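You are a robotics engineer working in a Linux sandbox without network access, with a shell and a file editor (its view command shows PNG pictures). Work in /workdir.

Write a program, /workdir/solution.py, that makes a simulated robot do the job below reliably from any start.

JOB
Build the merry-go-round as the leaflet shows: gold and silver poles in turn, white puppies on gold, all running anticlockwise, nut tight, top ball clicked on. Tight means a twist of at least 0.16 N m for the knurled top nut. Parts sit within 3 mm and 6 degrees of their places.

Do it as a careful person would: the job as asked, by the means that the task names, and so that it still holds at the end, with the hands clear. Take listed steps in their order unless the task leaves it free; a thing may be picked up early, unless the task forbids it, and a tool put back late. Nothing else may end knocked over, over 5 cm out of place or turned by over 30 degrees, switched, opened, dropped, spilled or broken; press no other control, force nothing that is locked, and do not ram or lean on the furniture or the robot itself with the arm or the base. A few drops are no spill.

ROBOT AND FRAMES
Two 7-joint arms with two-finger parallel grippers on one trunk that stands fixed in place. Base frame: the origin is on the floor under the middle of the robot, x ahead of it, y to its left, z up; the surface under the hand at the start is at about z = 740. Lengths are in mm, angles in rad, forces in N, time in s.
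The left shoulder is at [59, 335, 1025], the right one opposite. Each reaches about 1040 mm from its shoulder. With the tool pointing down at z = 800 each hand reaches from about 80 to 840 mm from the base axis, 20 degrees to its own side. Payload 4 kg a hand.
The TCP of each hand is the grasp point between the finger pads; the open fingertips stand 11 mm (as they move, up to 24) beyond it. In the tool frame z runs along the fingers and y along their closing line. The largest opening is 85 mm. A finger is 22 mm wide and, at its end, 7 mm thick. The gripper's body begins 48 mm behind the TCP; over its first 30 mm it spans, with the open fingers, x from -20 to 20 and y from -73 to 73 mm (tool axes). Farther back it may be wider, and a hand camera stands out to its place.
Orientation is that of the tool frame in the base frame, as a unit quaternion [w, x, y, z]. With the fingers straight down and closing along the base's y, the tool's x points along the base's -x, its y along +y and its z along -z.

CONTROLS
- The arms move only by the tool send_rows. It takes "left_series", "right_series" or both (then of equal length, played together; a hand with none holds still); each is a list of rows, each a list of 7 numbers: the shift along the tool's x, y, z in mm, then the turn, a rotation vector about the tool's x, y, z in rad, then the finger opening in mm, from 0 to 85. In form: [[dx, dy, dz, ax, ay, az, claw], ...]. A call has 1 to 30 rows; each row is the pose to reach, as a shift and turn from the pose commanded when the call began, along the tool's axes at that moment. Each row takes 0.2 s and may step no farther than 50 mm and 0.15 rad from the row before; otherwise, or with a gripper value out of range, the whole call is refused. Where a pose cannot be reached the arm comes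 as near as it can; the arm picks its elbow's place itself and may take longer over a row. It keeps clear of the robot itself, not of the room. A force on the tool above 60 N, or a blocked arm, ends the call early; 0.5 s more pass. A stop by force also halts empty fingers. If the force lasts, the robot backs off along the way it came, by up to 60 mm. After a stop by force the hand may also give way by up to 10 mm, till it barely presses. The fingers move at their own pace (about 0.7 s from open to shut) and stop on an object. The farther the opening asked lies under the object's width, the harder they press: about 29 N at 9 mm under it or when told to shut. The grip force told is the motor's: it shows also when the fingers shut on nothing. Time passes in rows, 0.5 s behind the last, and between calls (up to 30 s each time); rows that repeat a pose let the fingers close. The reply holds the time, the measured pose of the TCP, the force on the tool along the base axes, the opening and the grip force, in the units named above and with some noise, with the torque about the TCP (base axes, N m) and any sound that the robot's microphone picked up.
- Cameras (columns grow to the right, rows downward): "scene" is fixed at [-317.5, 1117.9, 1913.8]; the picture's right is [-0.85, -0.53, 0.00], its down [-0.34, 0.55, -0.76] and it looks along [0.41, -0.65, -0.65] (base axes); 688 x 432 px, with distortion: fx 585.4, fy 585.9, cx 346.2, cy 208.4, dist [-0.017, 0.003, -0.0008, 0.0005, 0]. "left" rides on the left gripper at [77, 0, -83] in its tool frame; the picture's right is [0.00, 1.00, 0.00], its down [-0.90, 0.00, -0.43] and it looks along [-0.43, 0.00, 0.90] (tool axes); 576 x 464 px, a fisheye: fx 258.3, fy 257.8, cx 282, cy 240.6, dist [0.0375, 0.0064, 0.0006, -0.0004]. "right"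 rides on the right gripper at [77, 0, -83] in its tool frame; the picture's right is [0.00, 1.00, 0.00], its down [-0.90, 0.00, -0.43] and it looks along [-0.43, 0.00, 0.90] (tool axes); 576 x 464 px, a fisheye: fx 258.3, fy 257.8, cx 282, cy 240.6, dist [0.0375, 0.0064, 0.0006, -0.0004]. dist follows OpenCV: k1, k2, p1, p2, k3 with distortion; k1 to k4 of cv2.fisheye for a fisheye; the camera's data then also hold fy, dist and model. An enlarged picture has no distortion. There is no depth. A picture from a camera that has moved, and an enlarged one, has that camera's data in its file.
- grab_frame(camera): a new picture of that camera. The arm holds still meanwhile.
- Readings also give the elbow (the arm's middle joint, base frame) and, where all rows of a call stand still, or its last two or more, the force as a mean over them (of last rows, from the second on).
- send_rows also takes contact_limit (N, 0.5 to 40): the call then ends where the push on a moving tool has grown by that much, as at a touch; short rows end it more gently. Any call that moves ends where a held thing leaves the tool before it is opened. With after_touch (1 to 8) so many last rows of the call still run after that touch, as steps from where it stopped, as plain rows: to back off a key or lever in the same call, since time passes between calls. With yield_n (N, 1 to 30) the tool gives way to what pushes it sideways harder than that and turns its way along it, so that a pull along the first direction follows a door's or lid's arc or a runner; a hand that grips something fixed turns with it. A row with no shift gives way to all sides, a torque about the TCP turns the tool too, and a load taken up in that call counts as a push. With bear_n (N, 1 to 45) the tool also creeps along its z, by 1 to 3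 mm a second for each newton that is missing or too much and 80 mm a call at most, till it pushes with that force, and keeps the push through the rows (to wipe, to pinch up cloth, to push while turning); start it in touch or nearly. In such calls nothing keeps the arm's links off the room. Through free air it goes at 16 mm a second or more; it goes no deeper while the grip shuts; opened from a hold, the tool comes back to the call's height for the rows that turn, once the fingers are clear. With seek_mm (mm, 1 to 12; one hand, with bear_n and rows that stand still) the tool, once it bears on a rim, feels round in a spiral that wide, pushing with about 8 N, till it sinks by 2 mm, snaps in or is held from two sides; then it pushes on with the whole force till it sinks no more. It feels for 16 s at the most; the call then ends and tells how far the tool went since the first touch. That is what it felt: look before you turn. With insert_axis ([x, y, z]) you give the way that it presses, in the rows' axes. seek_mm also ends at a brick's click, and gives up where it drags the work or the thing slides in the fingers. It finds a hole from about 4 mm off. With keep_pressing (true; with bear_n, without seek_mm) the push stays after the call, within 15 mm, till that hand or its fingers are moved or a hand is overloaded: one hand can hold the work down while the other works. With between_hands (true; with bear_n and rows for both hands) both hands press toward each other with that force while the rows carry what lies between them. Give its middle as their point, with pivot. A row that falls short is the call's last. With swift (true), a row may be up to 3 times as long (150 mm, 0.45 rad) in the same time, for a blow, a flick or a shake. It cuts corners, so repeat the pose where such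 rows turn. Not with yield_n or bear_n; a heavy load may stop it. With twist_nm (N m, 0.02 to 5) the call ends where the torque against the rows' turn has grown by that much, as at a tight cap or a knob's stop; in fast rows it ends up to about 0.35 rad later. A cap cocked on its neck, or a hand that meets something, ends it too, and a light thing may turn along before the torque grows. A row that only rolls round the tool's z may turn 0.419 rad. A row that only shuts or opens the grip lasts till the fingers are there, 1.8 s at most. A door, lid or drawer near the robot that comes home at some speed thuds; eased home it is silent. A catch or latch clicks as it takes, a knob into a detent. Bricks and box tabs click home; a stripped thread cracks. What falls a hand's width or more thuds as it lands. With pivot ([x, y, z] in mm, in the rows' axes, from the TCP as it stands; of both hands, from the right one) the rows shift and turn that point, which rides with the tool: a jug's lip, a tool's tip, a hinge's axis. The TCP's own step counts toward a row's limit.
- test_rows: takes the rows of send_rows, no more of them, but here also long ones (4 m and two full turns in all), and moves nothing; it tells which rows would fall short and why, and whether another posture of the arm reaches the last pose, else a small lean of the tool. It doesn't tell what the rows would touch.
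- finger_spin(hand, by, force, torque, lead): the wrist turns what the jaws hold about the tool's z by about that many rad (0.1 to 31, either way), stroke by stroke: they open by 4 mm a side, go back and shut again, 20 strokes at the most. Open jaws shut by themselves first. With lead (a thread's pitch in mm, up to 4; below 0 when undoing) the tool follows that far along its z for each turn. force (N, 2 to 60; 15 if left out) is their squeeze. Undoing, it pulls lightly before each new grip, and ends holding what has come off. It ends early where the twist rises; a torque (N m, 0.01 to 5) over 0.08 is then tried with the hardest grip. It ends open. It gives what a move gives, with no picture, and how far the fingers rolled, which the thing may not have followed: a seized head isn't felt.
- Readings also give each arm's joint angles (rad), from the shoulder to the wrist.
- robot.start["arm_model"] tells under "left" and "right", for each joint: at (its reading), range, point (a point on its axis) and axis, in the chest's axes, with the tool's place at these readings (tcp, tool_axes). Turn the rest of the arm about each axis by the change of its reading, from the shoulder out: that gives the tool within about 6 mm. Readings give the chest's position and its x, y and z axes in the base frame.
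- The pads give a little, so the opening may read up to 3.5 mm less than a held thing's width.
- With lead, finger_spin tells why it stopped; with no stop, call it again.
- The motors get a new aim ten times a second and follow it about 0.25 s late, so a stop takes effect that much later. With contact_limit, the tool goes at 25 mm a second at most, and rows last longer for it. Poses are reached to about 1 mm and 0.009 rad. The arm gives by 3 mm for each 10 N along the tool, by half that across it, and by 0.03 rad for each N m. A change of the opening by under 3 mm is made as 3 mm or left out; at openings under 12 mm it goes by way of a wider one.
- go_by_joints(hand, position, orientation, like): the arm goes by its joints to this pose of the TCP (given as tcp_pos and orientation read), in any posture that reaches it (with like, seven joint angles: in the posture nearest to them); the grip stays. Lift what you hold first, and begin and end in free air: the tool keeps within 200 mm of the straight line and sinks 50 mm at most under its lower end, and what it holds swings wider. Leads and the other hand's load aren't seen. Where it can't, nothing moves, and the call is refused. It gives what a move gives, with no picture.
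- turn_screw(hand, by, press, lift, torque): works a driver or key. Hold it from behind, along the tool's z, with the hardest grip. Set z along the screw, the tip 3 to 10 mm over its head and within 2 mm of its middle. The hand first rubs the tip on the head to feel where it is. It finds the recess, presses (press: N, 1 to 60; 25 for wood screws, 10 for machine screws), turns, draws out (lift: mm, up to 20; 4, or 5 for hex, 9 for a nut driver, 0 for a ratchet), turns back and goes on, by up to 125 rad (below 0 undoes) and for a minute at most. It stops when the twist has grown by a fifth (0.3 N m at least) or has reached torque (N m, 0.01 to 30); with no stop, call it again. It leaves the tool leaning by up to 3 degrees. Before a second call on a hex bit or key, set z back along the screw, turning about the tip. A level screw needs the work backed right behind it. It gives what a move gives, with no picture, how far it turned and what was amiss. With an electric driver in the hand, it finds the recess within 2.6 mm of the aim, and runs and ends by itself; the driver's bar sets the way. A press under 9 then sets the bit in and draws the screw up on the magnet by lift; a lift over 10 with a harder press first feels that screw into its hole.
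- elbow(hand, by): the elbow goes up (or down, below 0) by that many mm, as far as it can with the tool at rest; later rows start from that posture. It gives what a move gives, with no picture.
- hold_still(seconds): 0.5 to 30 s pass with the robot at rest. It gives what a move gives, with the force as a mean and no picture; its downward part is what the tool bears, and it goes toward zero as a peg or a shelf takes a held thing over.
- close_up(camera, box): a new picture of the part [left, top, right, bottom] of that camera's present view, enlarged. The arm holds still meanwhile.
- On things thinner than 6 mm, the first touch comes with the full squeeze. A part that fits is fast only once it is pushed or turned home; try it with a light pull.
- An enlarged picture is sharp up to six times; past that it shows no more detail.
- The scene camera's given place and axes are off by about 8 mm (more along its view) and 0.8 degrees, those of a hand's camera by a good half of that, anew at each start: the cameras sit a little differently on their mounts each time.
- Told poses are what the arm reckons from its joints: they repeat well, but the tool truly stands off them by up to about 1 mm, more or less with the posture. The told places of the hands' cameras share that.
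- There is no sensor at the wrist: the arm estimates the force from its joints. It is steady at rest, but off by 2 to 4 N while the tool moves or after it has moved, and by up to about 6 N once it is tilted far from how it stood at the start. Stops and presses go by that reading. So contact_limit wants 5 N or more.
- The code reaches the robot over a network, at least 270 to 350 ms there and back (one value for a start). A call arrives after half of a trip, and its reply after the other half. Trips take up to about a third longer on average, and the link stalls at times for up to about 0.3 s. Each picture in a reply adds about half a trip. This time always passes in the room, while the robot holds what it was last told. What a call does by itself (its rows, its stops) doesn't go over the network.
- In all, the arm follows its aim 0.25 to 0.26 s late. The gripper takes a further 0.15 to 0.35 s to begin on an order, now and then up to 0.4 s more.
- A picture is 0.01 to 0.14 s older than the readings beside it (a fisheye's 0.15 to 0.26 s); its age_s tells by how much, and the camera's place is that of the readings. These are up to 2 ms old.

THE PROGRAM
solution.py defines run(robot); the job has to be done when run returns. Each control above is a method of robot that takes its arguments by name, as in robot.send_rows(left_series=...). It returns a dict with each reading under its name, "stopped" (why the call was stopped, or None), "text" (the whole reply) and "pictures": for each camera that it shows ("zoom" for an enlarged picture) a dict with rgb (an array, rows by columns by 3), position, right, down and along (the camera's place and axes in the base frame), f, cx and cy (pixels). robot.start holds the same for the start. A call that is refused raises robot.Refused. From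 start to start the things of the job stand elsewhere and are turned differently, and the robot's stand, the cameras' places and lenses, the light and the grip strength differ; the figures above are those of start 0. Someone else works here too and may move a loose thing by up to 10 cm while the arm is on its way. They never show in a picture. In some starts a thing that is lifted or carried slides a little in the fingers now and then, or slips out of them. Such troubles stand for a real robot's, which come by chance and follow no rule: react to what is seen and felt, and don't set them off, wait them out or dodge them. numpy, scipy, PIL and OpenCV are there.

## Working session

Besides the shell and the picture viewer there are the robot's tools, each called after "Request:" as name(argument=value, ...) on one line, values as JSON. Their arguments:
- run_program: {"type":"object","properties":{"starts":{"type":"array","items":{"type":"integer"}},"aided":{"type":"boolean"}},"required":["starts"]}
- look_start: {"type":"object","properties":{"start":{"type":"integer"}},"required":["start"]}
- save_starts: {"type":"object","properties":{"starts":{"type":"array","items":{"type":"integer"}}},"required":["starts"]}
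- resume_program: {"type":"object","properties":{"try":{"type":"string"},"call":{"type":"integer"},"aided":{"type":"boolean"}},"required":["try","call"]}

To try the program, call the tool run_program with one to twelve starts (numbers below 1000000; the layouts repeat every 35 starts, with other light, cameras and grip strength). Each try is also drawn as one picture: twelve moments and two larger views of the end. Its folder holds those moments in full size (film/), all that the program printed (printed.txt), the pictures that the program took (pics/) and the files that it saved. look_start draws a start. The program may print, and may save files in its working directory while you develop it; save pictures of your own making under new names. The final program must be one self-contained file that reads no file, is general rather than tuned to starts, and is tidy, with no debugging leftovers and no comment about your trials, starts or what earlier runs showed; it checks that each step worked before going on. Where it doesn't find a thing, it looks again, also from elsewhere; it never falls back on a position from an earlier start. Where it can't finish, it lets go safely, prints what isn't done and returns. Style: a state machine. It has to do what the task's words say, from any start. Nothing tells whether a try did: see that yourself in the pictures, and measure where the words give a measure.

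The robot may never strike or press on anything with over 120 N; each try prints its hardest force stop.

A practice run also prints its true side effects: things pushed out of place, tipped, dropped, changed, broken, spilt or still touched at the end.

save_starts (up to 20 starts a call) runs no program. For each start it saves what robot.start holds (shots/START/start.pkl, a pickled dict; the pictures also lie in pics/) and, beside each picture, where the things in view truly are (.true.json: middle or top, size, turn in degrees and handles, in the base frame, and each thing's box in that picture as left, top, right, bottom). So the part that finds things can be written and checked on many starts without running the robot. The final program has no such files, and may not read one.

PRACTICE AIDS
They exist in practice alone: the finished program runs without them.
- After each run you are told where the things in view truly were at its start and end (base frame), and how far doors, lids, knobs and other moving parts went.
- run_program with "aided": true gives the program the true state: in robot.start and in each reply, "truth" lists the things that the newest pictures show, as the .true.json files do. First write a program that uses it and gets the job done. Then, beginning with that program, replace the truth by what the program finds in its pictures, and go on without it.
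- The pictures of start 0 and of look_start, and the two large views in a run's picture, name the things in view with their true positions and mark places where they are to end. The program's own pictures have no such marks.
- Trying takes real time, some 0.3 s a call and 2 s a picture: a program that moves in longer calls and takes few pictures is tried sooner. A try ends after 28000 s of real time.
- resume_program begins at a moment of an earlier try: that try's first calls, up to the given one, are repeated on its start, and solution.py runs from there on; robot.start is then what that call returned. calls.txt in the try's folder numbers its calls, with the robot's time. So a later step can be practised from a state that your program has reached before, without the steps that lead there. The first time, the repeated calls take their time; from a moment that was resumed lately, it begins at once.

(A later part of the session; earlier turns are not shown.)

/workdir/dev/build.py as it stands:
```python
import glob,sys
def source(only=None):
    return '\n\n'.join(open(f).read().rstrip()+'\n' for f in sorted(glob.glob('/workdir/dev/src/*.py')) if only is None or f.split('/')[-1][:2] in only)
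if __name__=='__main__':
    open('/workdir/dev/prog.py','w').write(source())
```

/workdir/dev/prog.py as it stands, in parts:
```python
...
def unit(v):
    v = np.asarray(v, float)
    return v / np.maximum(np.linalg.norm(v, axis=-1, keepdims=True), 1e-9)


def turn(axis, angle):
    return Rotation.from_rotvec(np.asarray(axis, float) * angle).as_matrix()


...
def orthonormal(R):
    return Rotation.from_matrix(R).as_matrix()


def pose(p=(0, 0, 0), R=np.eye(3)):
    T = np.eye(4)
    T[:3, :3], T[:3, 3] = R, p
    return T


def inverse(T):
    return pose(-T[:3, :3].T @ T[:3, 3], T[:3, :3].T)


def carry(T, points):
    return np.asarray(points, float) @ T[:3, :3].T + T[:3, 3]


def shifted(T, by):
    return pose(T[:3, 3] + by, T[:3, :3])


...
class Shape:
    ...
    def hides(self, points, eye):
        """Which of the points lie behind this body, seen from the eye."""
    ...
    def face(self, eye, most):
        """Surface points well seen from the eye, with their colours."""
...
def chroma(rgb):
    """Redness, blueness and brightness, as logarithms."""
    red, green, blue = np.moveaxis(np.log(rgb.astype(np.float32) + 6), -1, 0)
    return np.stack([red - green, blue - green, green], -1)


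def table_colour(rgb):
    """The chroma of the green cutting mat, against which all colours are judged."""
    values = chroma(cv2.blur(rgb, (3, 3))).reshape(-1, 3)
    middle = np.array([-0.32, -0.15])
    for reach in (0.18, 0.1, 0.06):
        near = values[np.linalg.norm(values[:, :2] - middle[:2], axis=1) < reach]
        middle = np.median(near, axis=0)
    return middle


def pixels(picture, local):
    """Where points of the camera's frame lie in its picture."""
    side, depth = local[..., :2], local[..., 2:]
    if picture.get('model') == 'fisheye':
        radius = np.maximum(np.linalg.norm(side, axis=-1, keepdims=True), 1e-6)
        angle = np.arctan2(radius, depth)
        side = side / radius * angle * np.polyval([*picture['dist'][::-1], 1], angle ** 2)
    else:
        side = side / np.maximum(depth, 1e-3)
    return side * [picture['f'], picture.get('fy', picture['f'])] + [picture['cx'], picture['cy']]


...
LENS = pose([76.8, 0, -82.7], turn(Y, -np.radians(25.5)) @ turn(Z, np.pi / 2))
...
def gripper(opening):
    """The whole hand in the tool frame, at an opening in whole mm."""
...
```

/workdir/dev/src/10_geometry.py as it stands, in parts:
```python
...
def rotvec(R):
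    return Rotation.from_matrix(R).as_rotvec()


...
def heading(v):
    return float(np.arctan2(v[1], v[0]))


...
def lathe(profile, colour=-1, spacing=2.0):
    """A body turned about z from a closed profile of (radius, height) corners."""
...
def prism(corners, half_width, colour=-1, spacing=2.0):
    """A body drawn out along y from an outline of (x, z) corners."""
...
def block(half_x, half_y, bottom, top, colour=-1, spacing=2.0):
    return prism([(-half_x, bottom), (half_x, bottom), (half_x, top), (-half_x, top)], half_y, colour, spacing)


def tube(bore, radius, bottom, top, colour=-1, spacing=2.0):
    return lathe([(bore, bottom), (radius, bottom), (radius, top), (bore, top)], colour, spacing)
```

View /workdir/dev/m1.png

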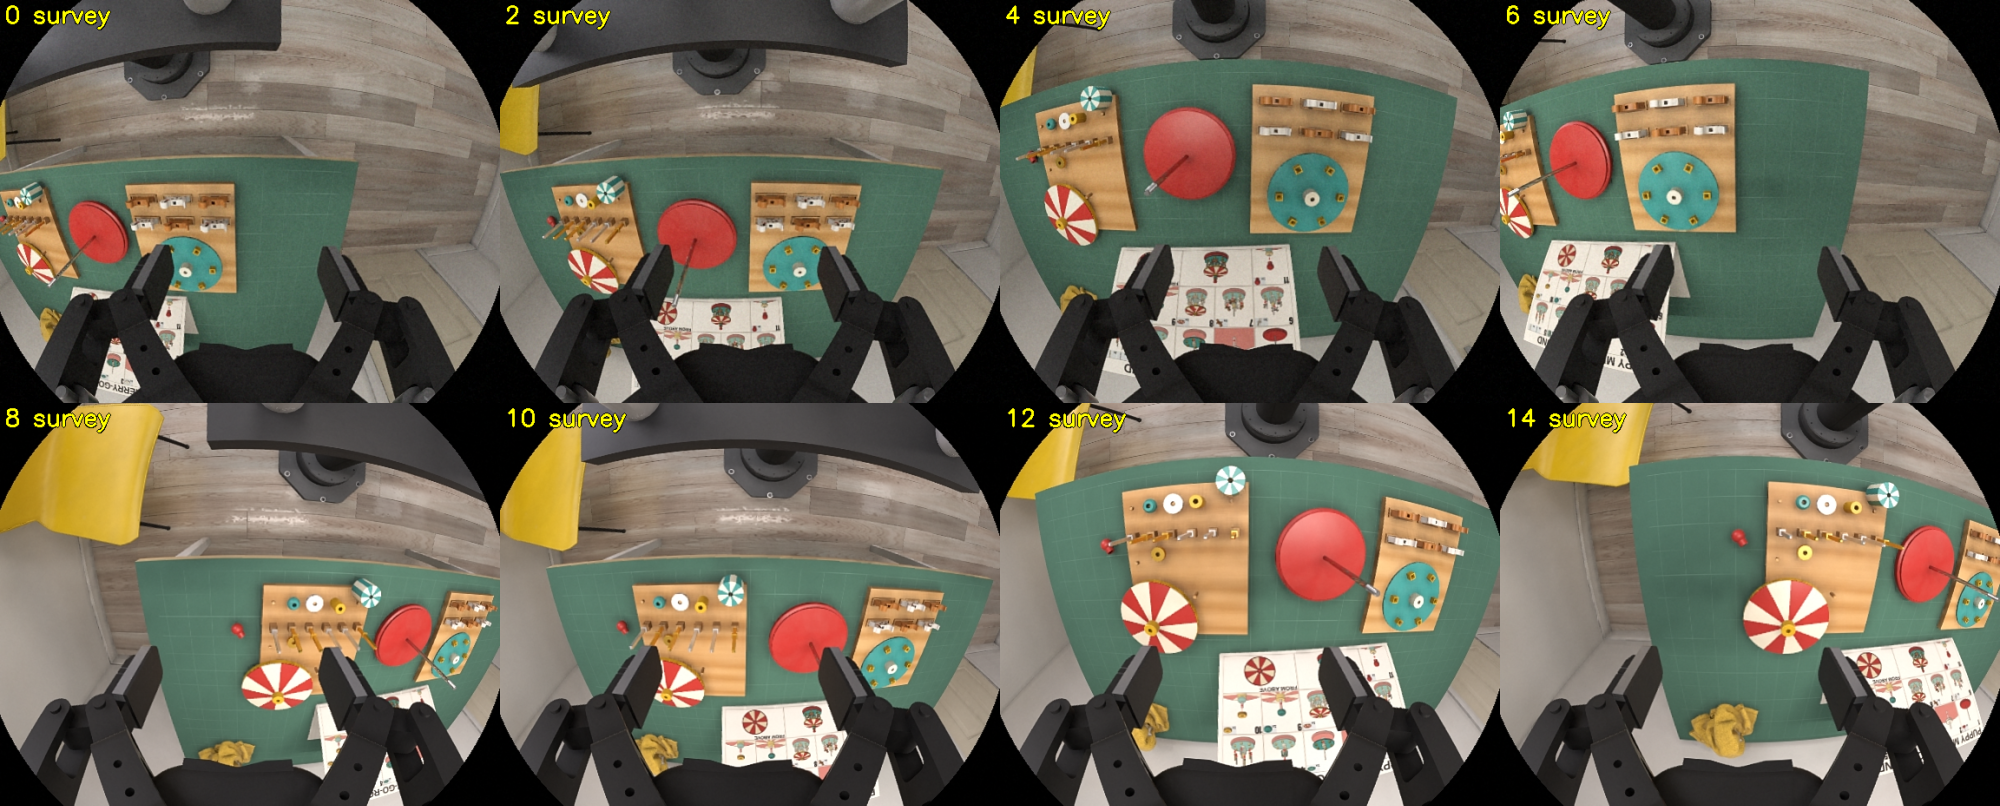

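```bash
cd /workdir/dev; cat > src/30_vision.py <<'EOF'
# ---------------------------------------------------------------- seeing

def chroma(rgb):
    """Redness, blueness and brightness, as logarithms."""
    red, green, blue = np.moveaxis(np.log(rgb.astype(np.float32) + 6), -1, 0)
    return np.stack([red - green, blue - green, green], -1)


def table_colour(rgb):
    """The chroma of the green cutting mat, against which all colours are judged."""
    values = chroma(cv2.blur(rgb, (3, 3))).reshape(-1, 3)
    middle = np.array([-0.32, -0.15])
    for reach in (0.18, 0.1, 0.06):
        middle = np.median(values[np.linalg.norm(values[:, :2] - middle[:2], axis=1) < reach], axis=0)
    return middle


def ramp(values, nothing, full):
    return np.clip((values - nothing) / (full - nothing), 0, 1)


def pixels(picture, local):
    """Where points of the camera's frame lie in its picture."""
    side, depth = local[..., :2], local[..., 2:]
    if picture.get('model') == 'fisheye':
        radius = np.maximum(np.linalg.norm(side, axis=-1, keepdims=True), 1e-6)
        angle = np.arctan2(radius, depth)
        side = side / radius * angle * np.polyval([*picture['dist'][::-1], 1], angle ** 2)
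    else:
        side = side / np.maximum(depth, 1e-3)
    return side * [picture['f'], picture.get('fy', picture['f'])] + [picture['cx'], picture['cy']]


def in_frame(picture, local, border=3):
    spot = pixels(picture, local)
    inside = (spot > border) & (spot < np.array(picture['rgb'].shape[1::-1]) - border)
    return inside.all(-1) & (unit(local)[..., 2] > 0.5)


class View:
    """A picture of a hand's camera, with the pose that the hand had."""

    def __init__(self, picture, hand):
        self.picture, self.hand = picture, hand
        axes = orthonormal(np.column_stack([picture['right'], picture['down'], picture['along']]))
        self.tool = pose(hand.T[:3, 3], axes @ LENS[:3, :3].T)
        self.screens = hand.bodies(self.tool)
        self.blurs = {}

    @property
    def eye(self):
        return carry(self.tool, self.hand.lens[:3, 3])

    def local(self, points):
        return carry(inverse(self.tool @ self.hand.lens), points)

    def grain(self, point):
        """The size of a pixel at this point, in mm."""
        return np.linalg.norm(point - self.eye) / self.picture['f']

    def sees(self, points, solids):
        seen = in_frame(self.picture, self.local(points))
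        for shape, T in self.screens + solids:
            if seen.any():
                back = inverse(T)
                seen[seen] = ~shape.hides(carry(back, points[seen]), carry(back, self.eye))
        return seen

    def sample(self, image, points):
        spot = pixels(self.picture, self.local(points)).astype(np.float32)
        return cv2.remap(image, spot[..., 0], spot[..., 1], cv2.INTER_LINEAR, borderMode=cv2.BORDER_REPLICATE)

    def tones(self, blur):
        """The blurred picture on a scale where equal steps stand out equally."""
        blur = round(2 * blur) / 2
        if blur not in self.blurs:
            scale = 120 / np.exp(self.hand.green[2])
            self.blurs[blur] = cv2.GaussianBlur(np.sqrt(self.picture['rgb'].astype(np.float32) * np.float32(scale) + 8), (0, 0), blur)
        return self.blurs[blur]

    @functools.cached_property
    def colours(self):
        """For each colour, how well each pixel matches it."""
        rgb = cv2.GaussianBlur(self.picture['rgb'], (0, 0), 0.6 if self.picture['f'] < 400 else 1.2)
        red, blue, light = np.moveaxis((chroma(rgb) - self.hand.green).astype(np.float32), -1, 0)
        return {RED: ramp(red, 0.75, 0.95) * ramp(blue + 0.2 * red, -0.12, 0.05),
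                TEAL: ramp(blue - 0.35 * red, 0.06, 0.13) * ramp(red, 0.22, 0.1) * ramp(light, -0.9, -0.6),
                GOLD: ramp(blue + 0.75 * red, -0.05, -0.2) * ramp(blue, -0.25, -0.4),
                WHITE: ramp(red, 0.15, 0.24) * ramp(red, 0.58, 0.47) * ramp(blue, -0.12, -0.02) * ramp(light, 0.1, 0.35),
                BROWN: ramp(red, 0.6, 0.72) * ramp(blue, -0.3, -0.42),
                WOOD: ramp(red, 0.36, 0.46) * ramp(red, 0.95, 0.8) * ramp(blue, -0.02, -0.1) * ramp(blue, -0.6, -0.45),
                GREEN: ramp(np.hypot(red, 1.5 * blue), 0.24, 0.14)}

    def contour(self, shape, T, solids, most):
        """The edge points of a shape that this view shows, in the shape's frame."""
        points, across, outer = shape.contour(carry(inverse(T), self.eye), most)
        seen = self.sees(carry(T, points), solids)
        return points[seen], across[seen], outer[seen]

    def edges(self, points, across, reach):
        """How far along `across` the nearest clear edge lies from each point, and how clear it is."""
        grain = self.grain(points.mean(0))
        reach = max(reach, 1.5 * grain)
        steps = np.linspace(-1.5 * reach, 1.5 * reach, 2 * int(min(3 * reach / grain, 40)) + 3)
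        blur = max(1.0, (steps[1] - steps[0]) / grain)
        tones = self.sample(self.tones(blur), points[:, None] + steps[:, None] * across[:, None])
        slope = np.linalg.norm(np.gradient(tones, axis=1), axis=2) * blur * grain / (steps[1] - steps[0])
        left, middle, right = slope[:, :-2], slope[:, 1:-1], slope[:, 2:]
        merit = np.where((middle >= left) & (middle > right), np.sqrt(middle) * np.exp(-0.5 * (steps[1:-1] / reach) ** 2), 0)
        best = np.arange(len(points)), merit.argmax(1)
        nudge = (left[best] - right[best]) / (2 * (left[best] - 2 * middle[best] + right[best]) - 1e-9)
        return (steps[1:-1][best[1]] + np.clip(nudge, -1, 1) * (steps[1] - steps[0]),
                ramp(middle[best], 0.06, 0.3) * (merit[best] > 0))


def likeness(view, shape, T, shifts, solids, pace):
    """How much the view looks like the shape at each of these shifts from T, and how much of it is in view."""
    eye = carry(inverse(T), view.eye)
    inside, colours = shape.face(eye, 90)
    seen = view.sees(carry(T, inside), solids)
    share = seen.mean() if len(seen) else 0.0
    rim, across, outer = view.contour(shape, T, solids, 90) if share > 0.25 else ([], [], [])
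    if len(rim) < 12:
        return np.zeros(len(shifts)), 0.0
    inside, colours = carry(T, inside[seen])[None] + shifts[:, None], colours[seen]
    rim, across = carry(T, rim)[None] + shifts[:, None], across @ T[:3, :3].T
    grain = view.grain(T[:3, 3])
    blur = max(1.0, 0.5 * pace / grain)

    def step(way):
        ahead, behind = (view.sample(view.tones(blur), rim + sign * blur * grain * way) for sign in (1, -1))
        return ramp(np.linalg.norm(ahead - behind, axis=-1), 0.1, 1.2)

    sharp = (step(across) - 0.7 * step(np.cross(across, unit(view.eye - T[:3, 3])))).mean(1)
    tints = [(np.minimum(1, view.sample(view.colours[colour % STRIPED], inside[:, colours == colour]).mean(1)
                         * (2.3 if colour >= STRIPED else 1)), np.sqrt(count))
             for colour, count in Counter(colours).most_common() if colour != PLAIN and count > 2]
    if not tints:
        return 2 * sharp, share
    tint = np.exp(np.average([np.log(match + 0.03) for match, _ in tints], 0, [weight for _, weight in tints]))
    main = Counter(colours[colours != PLAIN]).most_common(1)[0][0] % STRIPED
    spill = 0.0
    if outer.any():
        spill = view.sample(view.colours[main], rim[:, outer] + (2.5 * grain + 0.6 * pace) * across[outer]).mean(1)
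    return tint * (1 - 0.7 * spill) * (0.5 + np.maximum(sharp, 0)), share


def scan(views, shape, starts, reach, pace, solids):
    """The likeliest pose among level shifts of the given poses, with its likeness."""
    steps = np.arange(-round(reach / pace), round(reach / pace) + 1) * pace
    shifts = np.array([(x, y, 0.0) for x in steps for y in steps])
    best = (-1.0, starts[0])
    for T in starts:
        scores, shares = zip(*[likeness(view, shape, T, shifts, solids, pace) for view in views])
        total = np.array(shares) @ np.array(scores) / max(sum(shares), 0.6)
        if total.max() > best[0]:
            best = (float(total.max()), shifted(T, shifts[total.argmax()]))
    return best


def robust_step(rows, gaps, weights, scale, stiffness, pull):
    """The step that closes the gaps best, heeding outliers ever less, against springs to the start."""
    step = np.zeros(rows.shape[1])
    for k in range(8):
        heed = weights / (1 + ((gaps - rows @ step) / (0.15 + 0.3 * scale * 0.7 ** k)) ** 2)
        step = np.linalg.solve(rows.T @ (rows * heed[:, None]) + np.diag(stiffness), rows.T @ (heed * gaps) - stiffness * pull)
    return step


def narrowing(reach, least):
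    return [*np.geomspace(max(reach, least), least, 2 + int(3 * np.log(max(reach / least, 1)))), least]


Fit = namedtuple('Fit', 'T quality')


def fit(views, shape, T, doubt, solids, reach=2.5, axes=np.eye(3), pivot=None):
    """Lays the shape's edges on those of the pictures.

    `doubt` tells how far T may be off along and about the three axes. The quality is the share of
    edges that were found, in the view that fits worst.
    """
    pivot = shape.middle if pivot is None else pivot
    stiffness, moved = 1 / np.array([*doubt, 0.2]) ** 2, np.zeros(7)
    for k, scale in enumerate(narrowing(reach, 0.5)):
        if k % 3 == 0:
            contours = [(view, *view.contour(shape, T, solids, 320)[:2]) for view in views]
            contours = [contour for contour in contours if len(contour[1]) > 25]
            if not contours:
                return Fit(T, 0.0)
        centre, rows, gaps, weights, found = carry(T, pivot), [], [], [], []
        for view, points, across in contours:
            points, across = carry(T, points), across @ T[:3, :3].T
            gap, clear = view.edges(points, across, scale)
            grain = view.grain(centre)
            rows.append(np.c_[across @ axes, np.cross(points - centre, across) @ axes, np.ones(len(gap))])
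            gaps.append(gap - moved[6])
            weights.append(clear * 25 / (0.1 + grain) ** 2 / max(len(gap), 150))
            found.append(np.mean((clear > 0.1) & (np.abs(gap) < 0.3 + grain)))
        step = robust_step(np.vstack(rows), np.concatenate(gaps), np.concatenate(weights), scale, stiffness, moved)
        moved += step
        swing = turn(axes @ step[3:6], 1)
        T = pose(centre + axes @ step[:3] - swing @ centre, swing) @ T
    return Fit(T, float(min(found)))


def calibrate(views, shape, T, solids):
    """Corrects the place of the hand's camera from views of one thing from all sides; tells the quality."""
    hand = views[0].hand
    stiffness = 1 / np.array([50, 50, 50, 0.3] + [10] * 3 + [0.03] * 3 + [0.3, 1]) ** 2
    for scale in narrowing(8, 0.5):
        rows, gaps, weights, found = [], [], [], []
        for view in views:
            points, across, _ = view.contour(shape, T, solids, 320)
            if len(points) < 40:
                return Fit(T, 0.0)
            points, across = carry(T, points), across @ T[:3, :3].T
            gap, clear = view.edges(points, across, scale)
            camera, grain = (view.tool @ hand.lens)[:3, :3], view.grain(T[:3, 3])
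            rows.append(np.c_[across, np.cross(points - T[:3, 3], across)[:, 2], -across @ camera,
                              -np.cross(points - view.eye, across) @ camera, np.ones(len(gap)), np.full(len(gap), grain)])
            gaps.append(gap)
            weights.append(clear)
            found.append(np.mean((clear > 0.1) & (np.abs(gap) < 0.3 + grain)))
        step = robust_step(np.vstack(rows), np.concatenate(gaps), np.concatenate(weights), scale, stiffness, 0)
        T = pose(T[:3, 3] + step[:3], turn(Z, step[3]) @ T[:3, :3])
        hand.lens = hand.lens @ pose(step[4:7], turn(step[7:10], 1))
    return Fit(T, float(min(found)))
EOF
cat > src/20_parts.py <<'EOF'
# ---------------------------------------------------------------- the things

TABLE = 740.0
RED, TEAL, GOLD, WHITE, BROWN, WOOD, GREEN, PLAIN, STRIPED = range(9)
EOF
python3 build.py
cat > dv.py <<'EOF'
from prog import *
import pickle,time,sys
class FakeHand:
    def __init__(s,side,green): s.side=side; s.green=green; s.lens=LENS; s.load=None
    def bodies(s,T): return [(gripper(s.opening),T)]
def load(f):
    d=pickle.load(open(f,'rb')); H={s:FakeHand(s,g) for s,g in d['green'].items()}; V=[]
    for e in d['log']:
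        h=H[e['hand']]; h.T=e['tool']; h.opening=e['opening']; v=View(e['pic'],h); v.tag=e['tag']; V.append(v)
    return V,H,d
def plane(v,o,a,b,ra,rb,res,step=5,img=None):
    us=np.arange(ra[0],ra[1],res); ws=np.arange(rb[1],rb[0],-res)
    P=np.array(o,float)+us[None,:,None]*np.array(a,float)+ws[:,None,None]*np.array(b,float)
    im=v.sample(v.picture['rgb'] if img is None else img,P)[...,::-1].copy(); ov=im.copy()
    for u in range(int(np.ceil(ra[0]/step))*step,int(ra[1]),step):
        x=int(round((u-ra[0])/res)); cv2.line(ov,(x,0),(x,len(ws)),(255,0,0),1)
        if u%(2*step)==0: [cv2.putText(i,str(u),(x+2,12),0,0.4,(255,0,0),1) for i in (im,ov)]
    for w in range(int(np.ceil(rb[0]/step))*step,int(rb[1]),step):
        y=int(round((rb[1]-w)/res)); cv2.line(ov,(0,y),(len(us),y),(255,0,0),1)
        if w%(2*step)==0: [cv2.putText(i,str(w),(2,y-2),0,0.4,(255,0,0),1) for i in (im,ov)]
    return cv2.addWeighted(im,0.7,ov,0.3,0)
def tile(ims,cols,out='/workdir/dev/m1.png',width=None):
    rows=[]
    for k in range(0,len(ims),cols):
        r=ims[k:k+cols]; h=max(i.shape[0] for i in r); rows.append(np.hstack([np.pad(i,((0,h-i.shape[0]),(0,3),(0,0))) for i in r]))
    w=max(r.shape[1] for r in rows); M=np.vstack([np.pad(r,((0,3),(0,w-r.shape[1]),(0,0))) for r in rows])
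    if width: M=cv2.resize(M,None,fx=width/w,fy=width/w,interpolation=cv2.INTER_AREA)
    cv2.imwrite(out,M)
def draw(v,items,scale=1,solids=(),text=None):
    im=cv2.resize(v.picture['rgb'][...,::-1].copy(),None,fx=scale,fy=scale,interpolation=cv2.INTER_CUBIC)
    for shape,T in items:
        P=v.contour(shape,T,list(solids),400)[0]
        for u in pixels(v.picture,v.local(carry(T,P))): cv2.circle(im,tuple(np.round(((u+0.5)*scale-0.5)*8).astype(int).tolist()),6,(255,0,255),-1,cv2.LINE_AA,3)
    if text: cv2.putText(im,text,(5,22),0,0.7,(0,0,0),4); cv2.putText(im,text,(5,22),0,0.7,(0,255,255),2)
    return im
def classes(v):
    pal={RED:(0,0,255),TEAL:(255,200,0),GOLD:(0,230,255),WHITE:(255,255,255),BROWN:(0,60,140),WOOD:(120,160,200),GREEN:(0,90,0)}
    im=np.zeros(v.picture['rgb'].shape,np.float32)
    for c in (GREEN,WOOD,BROWN,WHITE,TEAL,RED,GOLD): a=v.colours[c][...,None]; im=im*(1-a)+a*np.array(pal[c],np.float32)
    return im.astype(np.uint8)
def truth(d,n): return [np.array(t['centre']) for t in d['truth'] if n in t['name']]
EOF
cat > t1.py <<'EOF'
from dv import *
V,H,d=load('../runs/008_start27/log.pkl'); V0,H0,d0=load('../runs/008_start0/log.pkl')
tt=truth(d,'turntable')[0]; c=np.mean(truth(d0,'pole'),0)
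ims=[plane(V[5],[643,260,758],-Y,X,(-150,150),(-240,130),0.45,10),plane(V0[9+2],[323,-240,758],-Y,X,(-150,150),(-110,260),0.45,10),plane(V0[9],[323,-240,758],-Y,X,(-150,150),(-110,260),0.45,10)]
tile(ims,3)
tile([V[k].picture['rgb'][...,::-1] for k in (5,12,13)]+[classes(V[k]) for k in (5,12,13)],3,'m2.png')
EOF
python3 t1.py
```

```text
(no output)
```

View /workdir/dev/m1.png

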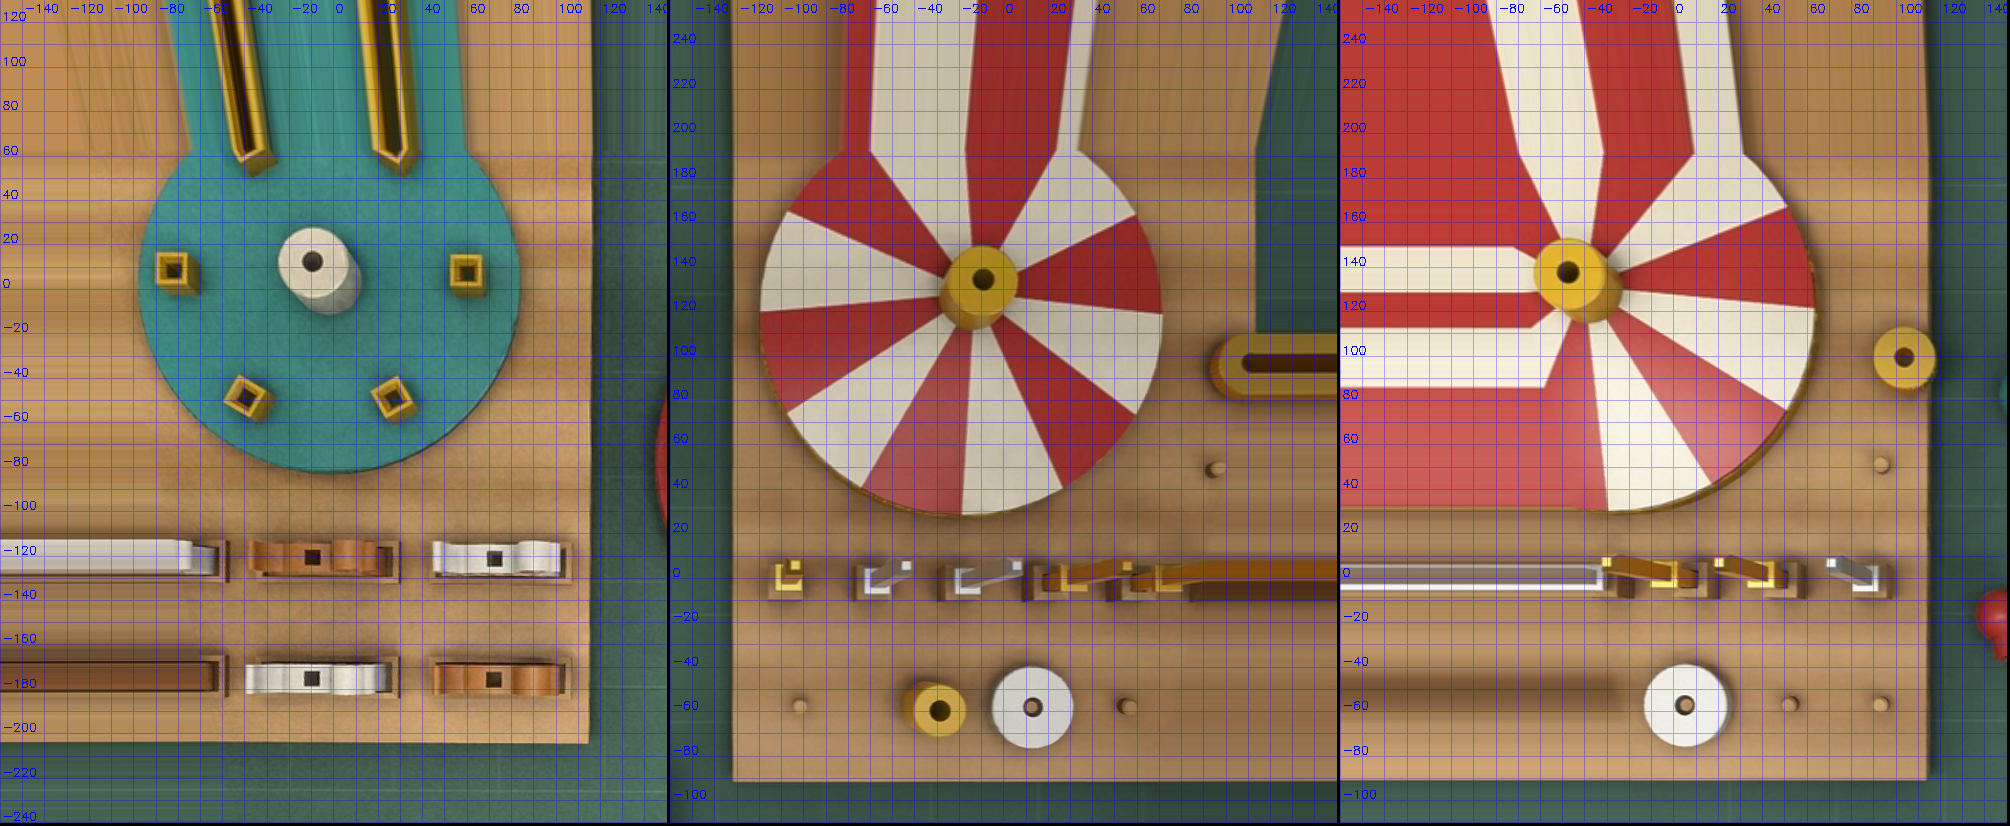

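View /workdir/dev/m2.png

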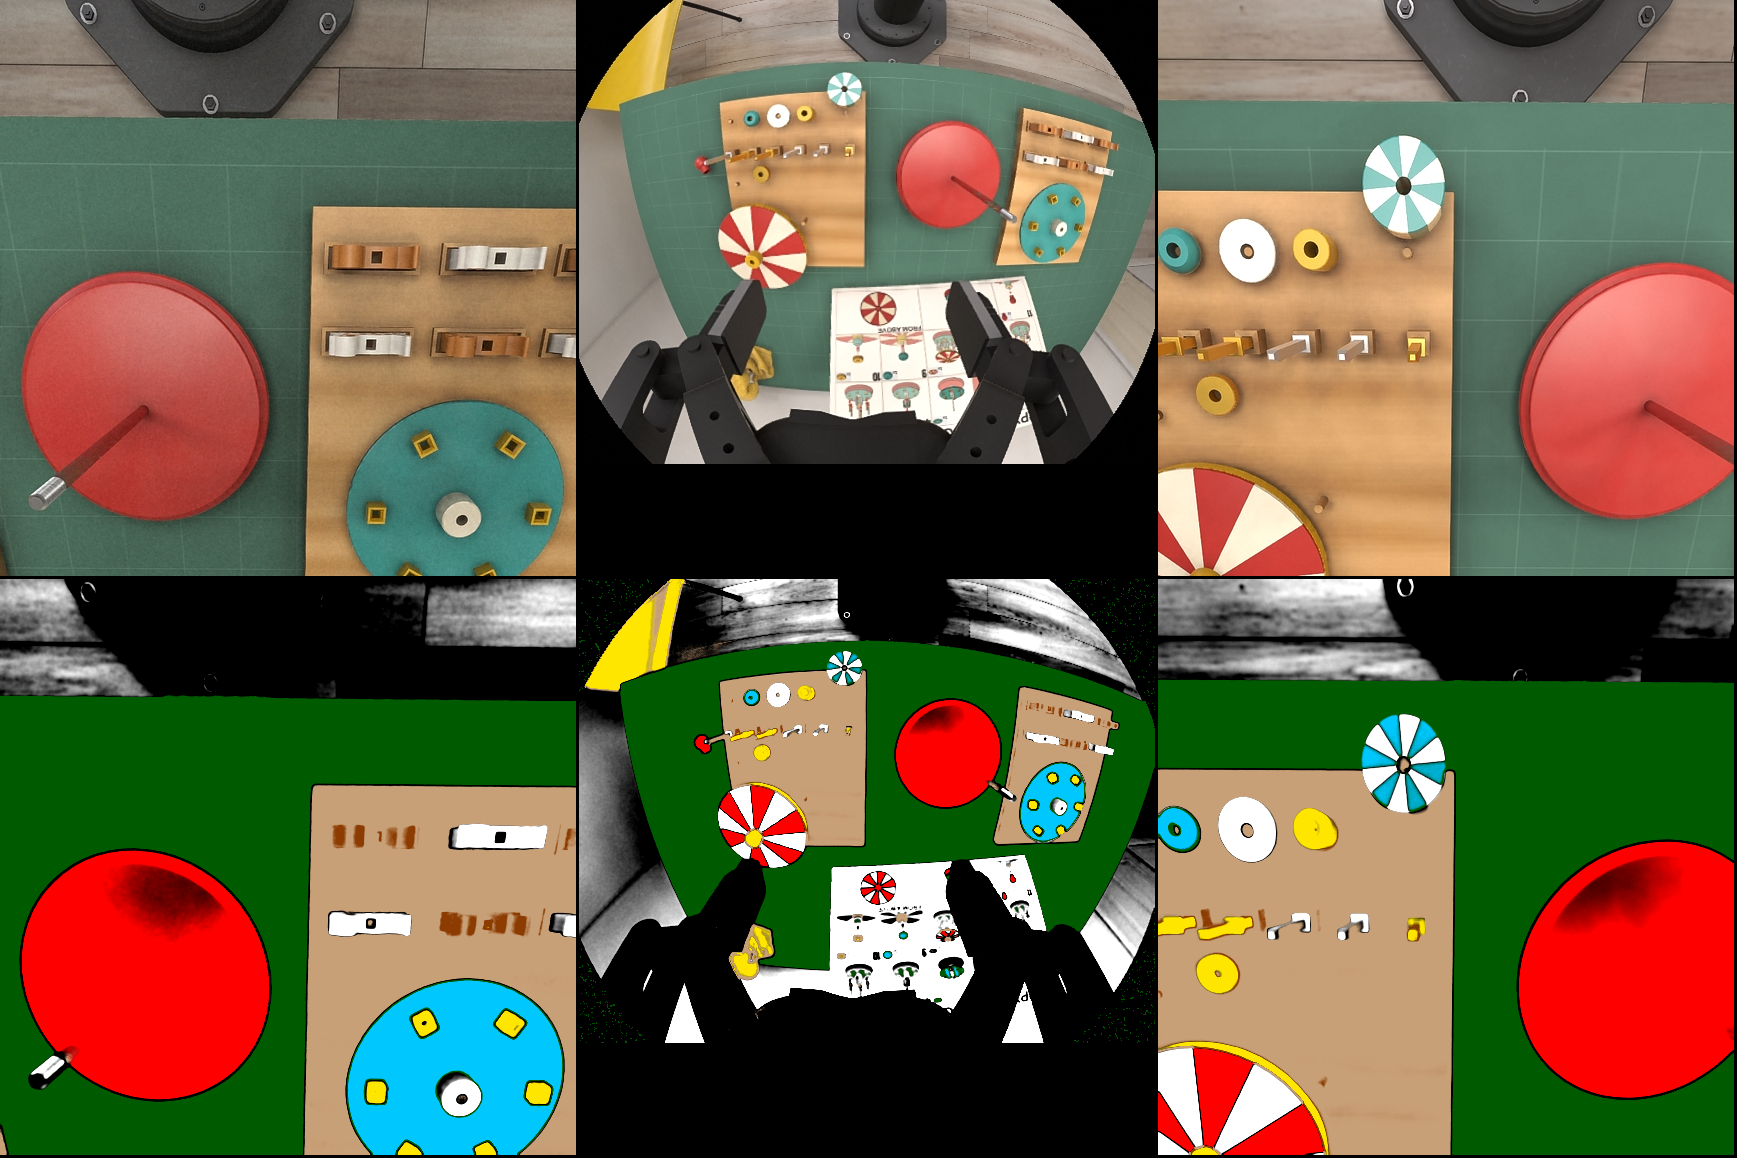

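```bash
cd /workdir/dev; cat >> dv.py <<'EOF'
def fitparams(name,make,x0,views,names,solids=(),Ls=(8,5,3,2,1.5,1,1),h=0.5):
    x=np.array(x0,float); hs=np.ones(len(x))*h
    def resid(x,M):
        sh,T=make(x); r=[]
        for v,Q,n,w,P0 in M:
            P,m,s=sh.contour(carry(inverse(T),v.eye),3000); P=carry(T,P); m=m@T[:3,:3].T
            D=np.linalg.norm(P0[:,None]-P[None],axis=2)+15*(1-n@m.T); j=D.argmin(1)
            r.append(((Q-P[j])*m[j]).sum(1))
        return np.concatenate(r)
    for Lr in Ls:
        sh,T=make(x); M=[]
        for v in views:
            P,n,_=v.contour(sh,T,list(solids),200)
            if len(P)<15: continue
            P=carry(T,P); n=n@T[:3,:3].T; d,w=v.edges(P,n,Lr); M.append((v,P+d[:,None]*n,n,w,P))
        w0=np.concatenate([m[3] for m in M]); r=resid(x,M)
        J=np.stack([np.clip((resid(x-e*hs,M)-resid(x+e*hs,M))/(2*h),-8,8) for e in np.eye(len(x))],1); dx=np.zeros(len(x))
        for it in range(6):
            w=w0/(1+((r-J@dx)/(0.3+Lr/2*0.7**it))**2); dx=np.linalg.solve(J.T@(J*w[:,None])+0.1*np.eye(len(x)),J.T@(w*r))
        x+=dx
    print(name,dict(zip(names.split(),x.round(1).tolist())),'res',np.median(abs(r)).round(2))
    return x
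EOF
cat > t2.py <<'EOF'
from dv import *
ims=[]
for s in (27,0):
    V,H,d=load(f'../runs/008_start{s}/log.pkl')
    c=np.mean(truth(d,'pole'),0); pc=np.mean(truth(d,'puppy'),0); b=truth(d,'base')[0]
    # rough camera calibration on the base
    base=lathe([(0,6),(92,6),(92,15.6),(85,15.6),(85,24),(4,24),(4,214),(0,214)],spacing=3)
    for side in H:
        vs=[v for v in V if v.hand.side==side and v.tag=='survey' and len(v.contour(base,pose([b[0],b[1],740]),[],320)[0])>120]
        f=calibrate(vs,base,pose([b[0],b[1],740]),[]); print(side,len(vs),(f.T[:3,3]-[b[0],b[1],740]).round(1),f.quality)
    mk=lambda x:(block(x[2],x[3],0,x[4],spacing=8),pose([x[0],x[1],740]))
    x=fitparams('right',mk,[c[0]+60,c[1]+2,150,118,18],[v for v in V if v.hand.side=='right'],'x y hx hy h'); print((x[:2]-c[:2]).round(1)); r=mk(x)
    x=fitparams('left',mk,[pc[0]+95,pc[1],153,118,18],[v for v in V if v.hand.side=='left'],'x y hx hy h'); print((x[:2]-pc[:2]).round(1)); l=mk(x)
    ims+=[draw(V[k],[r,l],1.5) for k in (4,12)]
tile(ims,2)
EOF
python3 t2.py
```

```text
left 4 [-5.4  1.7 -8.2] 0.8625
right 4 [ 12.7   6.8 -12.1] 0.89375
right {'x': 588.3, 'y': -233.3, 'hx': 159.8, 'hy': 118.0, 'h': 5.7} res 0.59
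[65.3  6.7]
left {'x': 589.8, 'y': 262.3, 'hx': 160.7, 'hy': 118.1, 'h': 10.5} res 0.57
[98.8  3.3]
left 4 [13.8 -1.7  6.8] 0.496875
right 4 [-37.  -17.3   9. ] 0.859375
right {'x': 376.7, 'y': -242.2, 'hx': 143.8, 'hy': 114.2, 'h': 22.6} res 1.06
[53.7 -2.2]
left {'x': 390.5, 'y': 256.2, 'hx': 152.8, 'hy': 118.0, 'h': 22.6} res 1.15
[99.5 -2.8]
```

View /workdir/dev/m1.png

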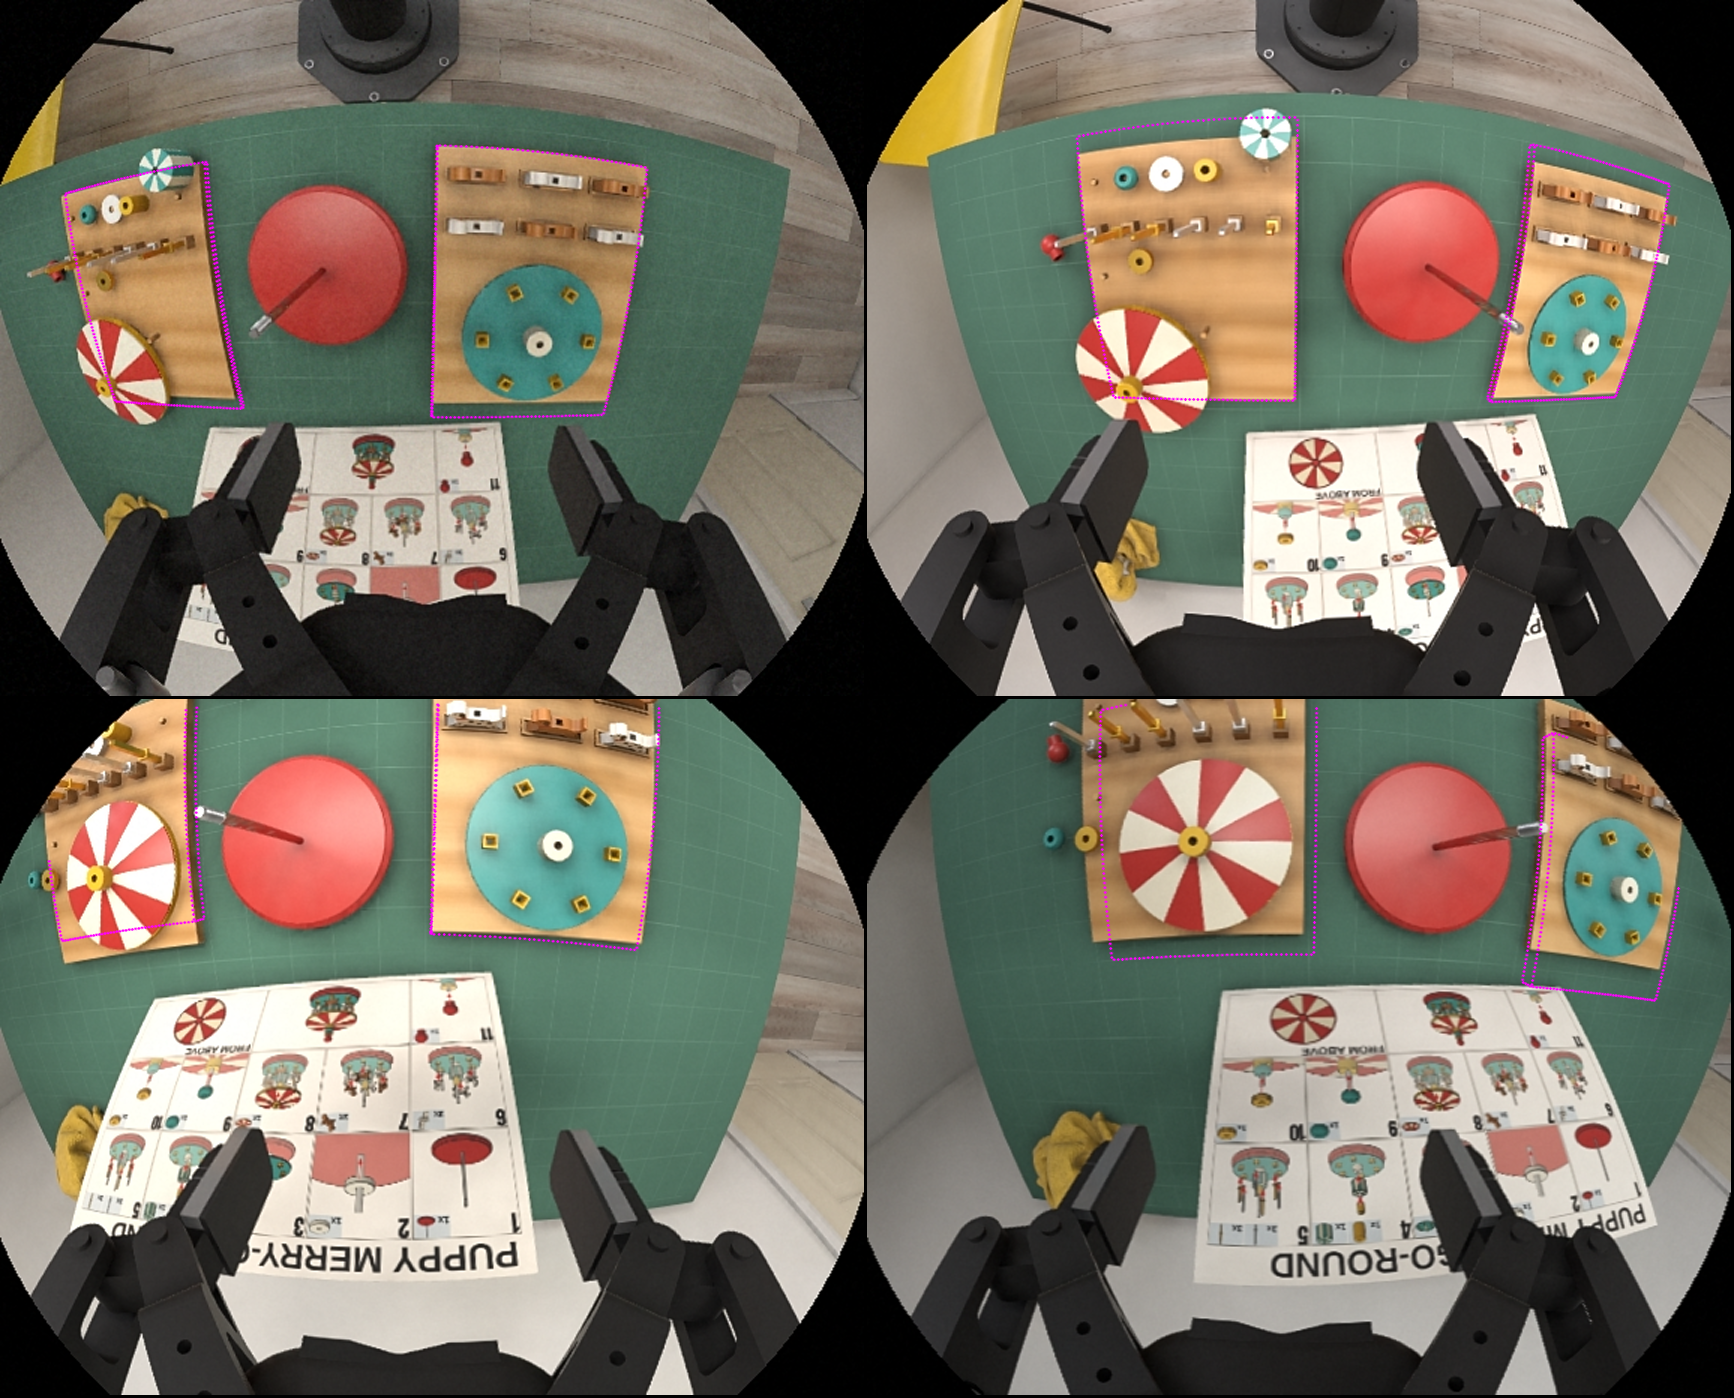

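```bash
cd /workdir/dev; cat >> dv.py <<'EOF'
def cal_truth(views,items):
    hand=views[0].hand
    for scale in narrowing(8,0.7):
        rows,gaps,ws=[],[],[]
        for v in views:
            for shape,T in items:
                P,n,_=v.contour(shape,T,[],200)
                if len(P)<40: continue
                P=carry(T,P); n=n@T[:3,:3].T; g,w=v.edges(P,n,scale); C=(v.tool@hand.lens)[:3,:3]
                rows.append(np.c_[-n@C,-np.cross(P-v.eye,n)@C]); gaps.append(g); ws.append(w)
        x=robust_step(np.vstack(rows),np.concatenate(gaps),np.concatenate(ws),2*scale,np.array([.01]*3+[100]*3),0)
        hand.lens=hand.lens@pose(x[:3],turn(x[3:],1))
    e=inverse(LENS)@hand.lens; return e[:3,3].round(1),np.degrees(rotvec(e[:3,:3])).round(2)
def cal_all(V,H,d):
    b=truth(d,'base')[0]; t=truth(d,'turntable')[0]; r=truth(d,'ring')[0]
    items=[(lathe([(0,6),(92,6),(92,15.6),(85,15.6),(85,24),(4,24),(4,214),(0,214)],spacing=3),pose([b[0],b[1],740])),
      (lathe([(4.45,0),(86,0),(86,6),(15,6),(15,27),(4.45,27)],spacing=3),pose([t[0],t[1],758])),(tube(4.45,18,0,9),pose([r[0],r[1],758]))]
    return [cal_truth([v for v in V if v.hand.side==s],items) for s in H]
EOF
cat > t2.py <<'EOF'
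from dv import *
ims=[]
for s in (27,0,16):
    V,H,d=load(f'../runs/008_start{s}/log.pkl'); print(cal_all(V,H,d))
    c=np.mean(truth(d,'pole'),0); pc=np.mean(truth(d,'puppy'),0); b=truth(d,'base')[0]
    mk=lambda x:(block(x[2],x[3],0,18,spacing=8),pose([x[0],x[1],740]))
    x=fitparams('right',mk,[c[0]+62,c[1]+2,150,118],[v for v in V if v.hand.side=='right'],'x y hx hy'); print((x[:2]-c[:2]).round(1)); r=mk(x)
    x=fitparams('left',mk,[pc[0]+95,pc[1],150,118],[v for v in V if v.hand.side=='left'],'x y hx hy'); print((x[:2]-pc[:2]).round(1)); l=mk(x)
    if s==0:
        def ray(v,u):
            from scipy.optimize import least_squares
            a=least_squares(lambda a:pixels(v.picture,np.array([a[0],a[1],1.]))-u,[0,0]).x
            return unit((v.tool@v.hand.lens)[:3,:3]@[a[0],a[1],1])
        def tri(obs):
            A=np.zeros((3,3)); B=np.zeros(3)
            for v,u in obs: w=ray(v,np.array(u)/1.5); M=np.eye(3)-np.outer(w,w); A+=M; B+=M@v.eye
            return np.linalg.solve(A,B).round(0)
        print('bl',tri([(V[4],(492,972-699)),(V[12],(1590-867,990-699))]),'br',tri([(V[4],(155,998-699)),(V[12],(1221-867,990-699))]),'tl',tri([(V[4],(538,1273-699)),(V[12],(1657-867,1225-699))]))
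EOF
python3 t2.py
```

```text
[(array([-2.6, -0.1, -8.3]), array([-0.18,  0.18, -0.46])), (array([1. , 4. , 4.5]), array([ 0.  ,  0.36, -0.26]))]
right {'x': 584.8, 'y': -240.1, 'hx': 149.7, 'hy': 117.9} res 0.62
[61.8 -0.1]
left {'x': 585.0, 'y': 260.0, 'hx': 150.3, 'hy': 118.0} res 0.55
[94.  1.]
[(array([2.8, 1.5, 7.5]), array([-0.18,  0.25, -0.11])), (array([2.2, 1.1, 2.1]), array([-0.2 , -0.69, -0.45]))]
right {'x': 384.9, 'y': -240.4, 'hx': 150.0, 'hy': 118.3} res 0.46
[61.9 -0.4]
left {'x': 384.9, 'y': 260.1, 'hx': 150.1, 'hy': 118.1} res 0.45
[93.9  1.1]
bl [564. 196. 816.] br [ 601. -214.  742.] tl [ 732.  215. 1007.]
[(array([-1.2, -1.6,  1.3]), array([ 0.15,  0.3 , -0.11])), (array([-2.9,  1.7, -4.6]), array([ 0.19, -0.15,  0.3 ]))]
right {'x': 385.0, 'y': -240.1, 'hx': 150.1, 'hy': 118.0} res 0.43
[62.  -0.1]
left {'x': 387.8, 'y': 241.2, 'hx': 150.3, 'hy': 118.2} res 0.68
[94.1 -0.8]
```

```bash
cd /workdir/dev; cat > t3.py <<'EOF'
from dv import *
ims=[]
for s,x0 in ((0,[590,-3,3,210,140,267]),(27,[765,-3,0,210,140,267]),(16,None),(14,None)):
    V,H,d=load(f'../runs/008_start{s}/log.pkl'); cal_all(V,H,d)
    mk=lambda x:(prism([(0,0),(x[4],x[5]),(x[4]+1,x[5]-0.5),(1.2,0)],x[3],spacing=8),pose([x[0],x[1],740],turn(Z,x[2]/100)))
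    S=[v for v in V if v.tag=='survey']
    sh=prism([(0,0),(140,267),(141,266.5),(1.2,0)],210,WHITE,spacing=10); t=time.time()
    sc,T=scan(S,sh,[pose([x,0,740],turn(Z,a)) for a in np.radians([-8,-4,0,4,8]) for x in (600,700,780)],60,6,[]); print(sc,T[:3,3],heading(T[:3,0]),time.time()-t)
    x=fitparams('leaf',mk,[T[0,3],T[1,3],100*heading(T[:3,0]),210,140,267],S,'x y yaw hw tx tz',Ls=(15,10,8,5,3,2,1.5))
    ims+=[draw(V[k],[mk(x)],0.85) for k in (4,6,12,14)]
tile(ims,4)
EOF
python3 t3.py
```

```text
1.0185301825334638 [594.  -6. 740.] 0.06981317007977318 5.033575057983398
leaf {'x': 591.5, 'y': -2.7, 'yaw': 4.8, 'hw': 210.8, 'tx': 143.3, 'tz': 261.9} res 0.76
0.9385862261034996 [786.  24. 740.] 0.06981317007977318 4.634475231170654
leaf {'x': 786.7, 'y': 24.6, 'yaw': 5.0, 'hw': 211.3, 'tx': 139.7, 'tz': 262.1} res 0.69
0.6076209662896999 [582.  60. 740.] -0.13962634015954636 5.1201558113098145
leaf {'x': 583.2, 'y': 64.2, 'yaw': -12.5, 'hw': 211.4, 'tx': 146.4, 'tz': 259.5} res 0.99
1.0517793712246495 [688.   6. 740.] 0.0 4.813418626785278
leaf {'x': 689.9, 'y': 9.5, 'yaw': -0.1, 'hw': 211.3, 'tx': 141.6, 'tz': 261.8} res 0.67
```

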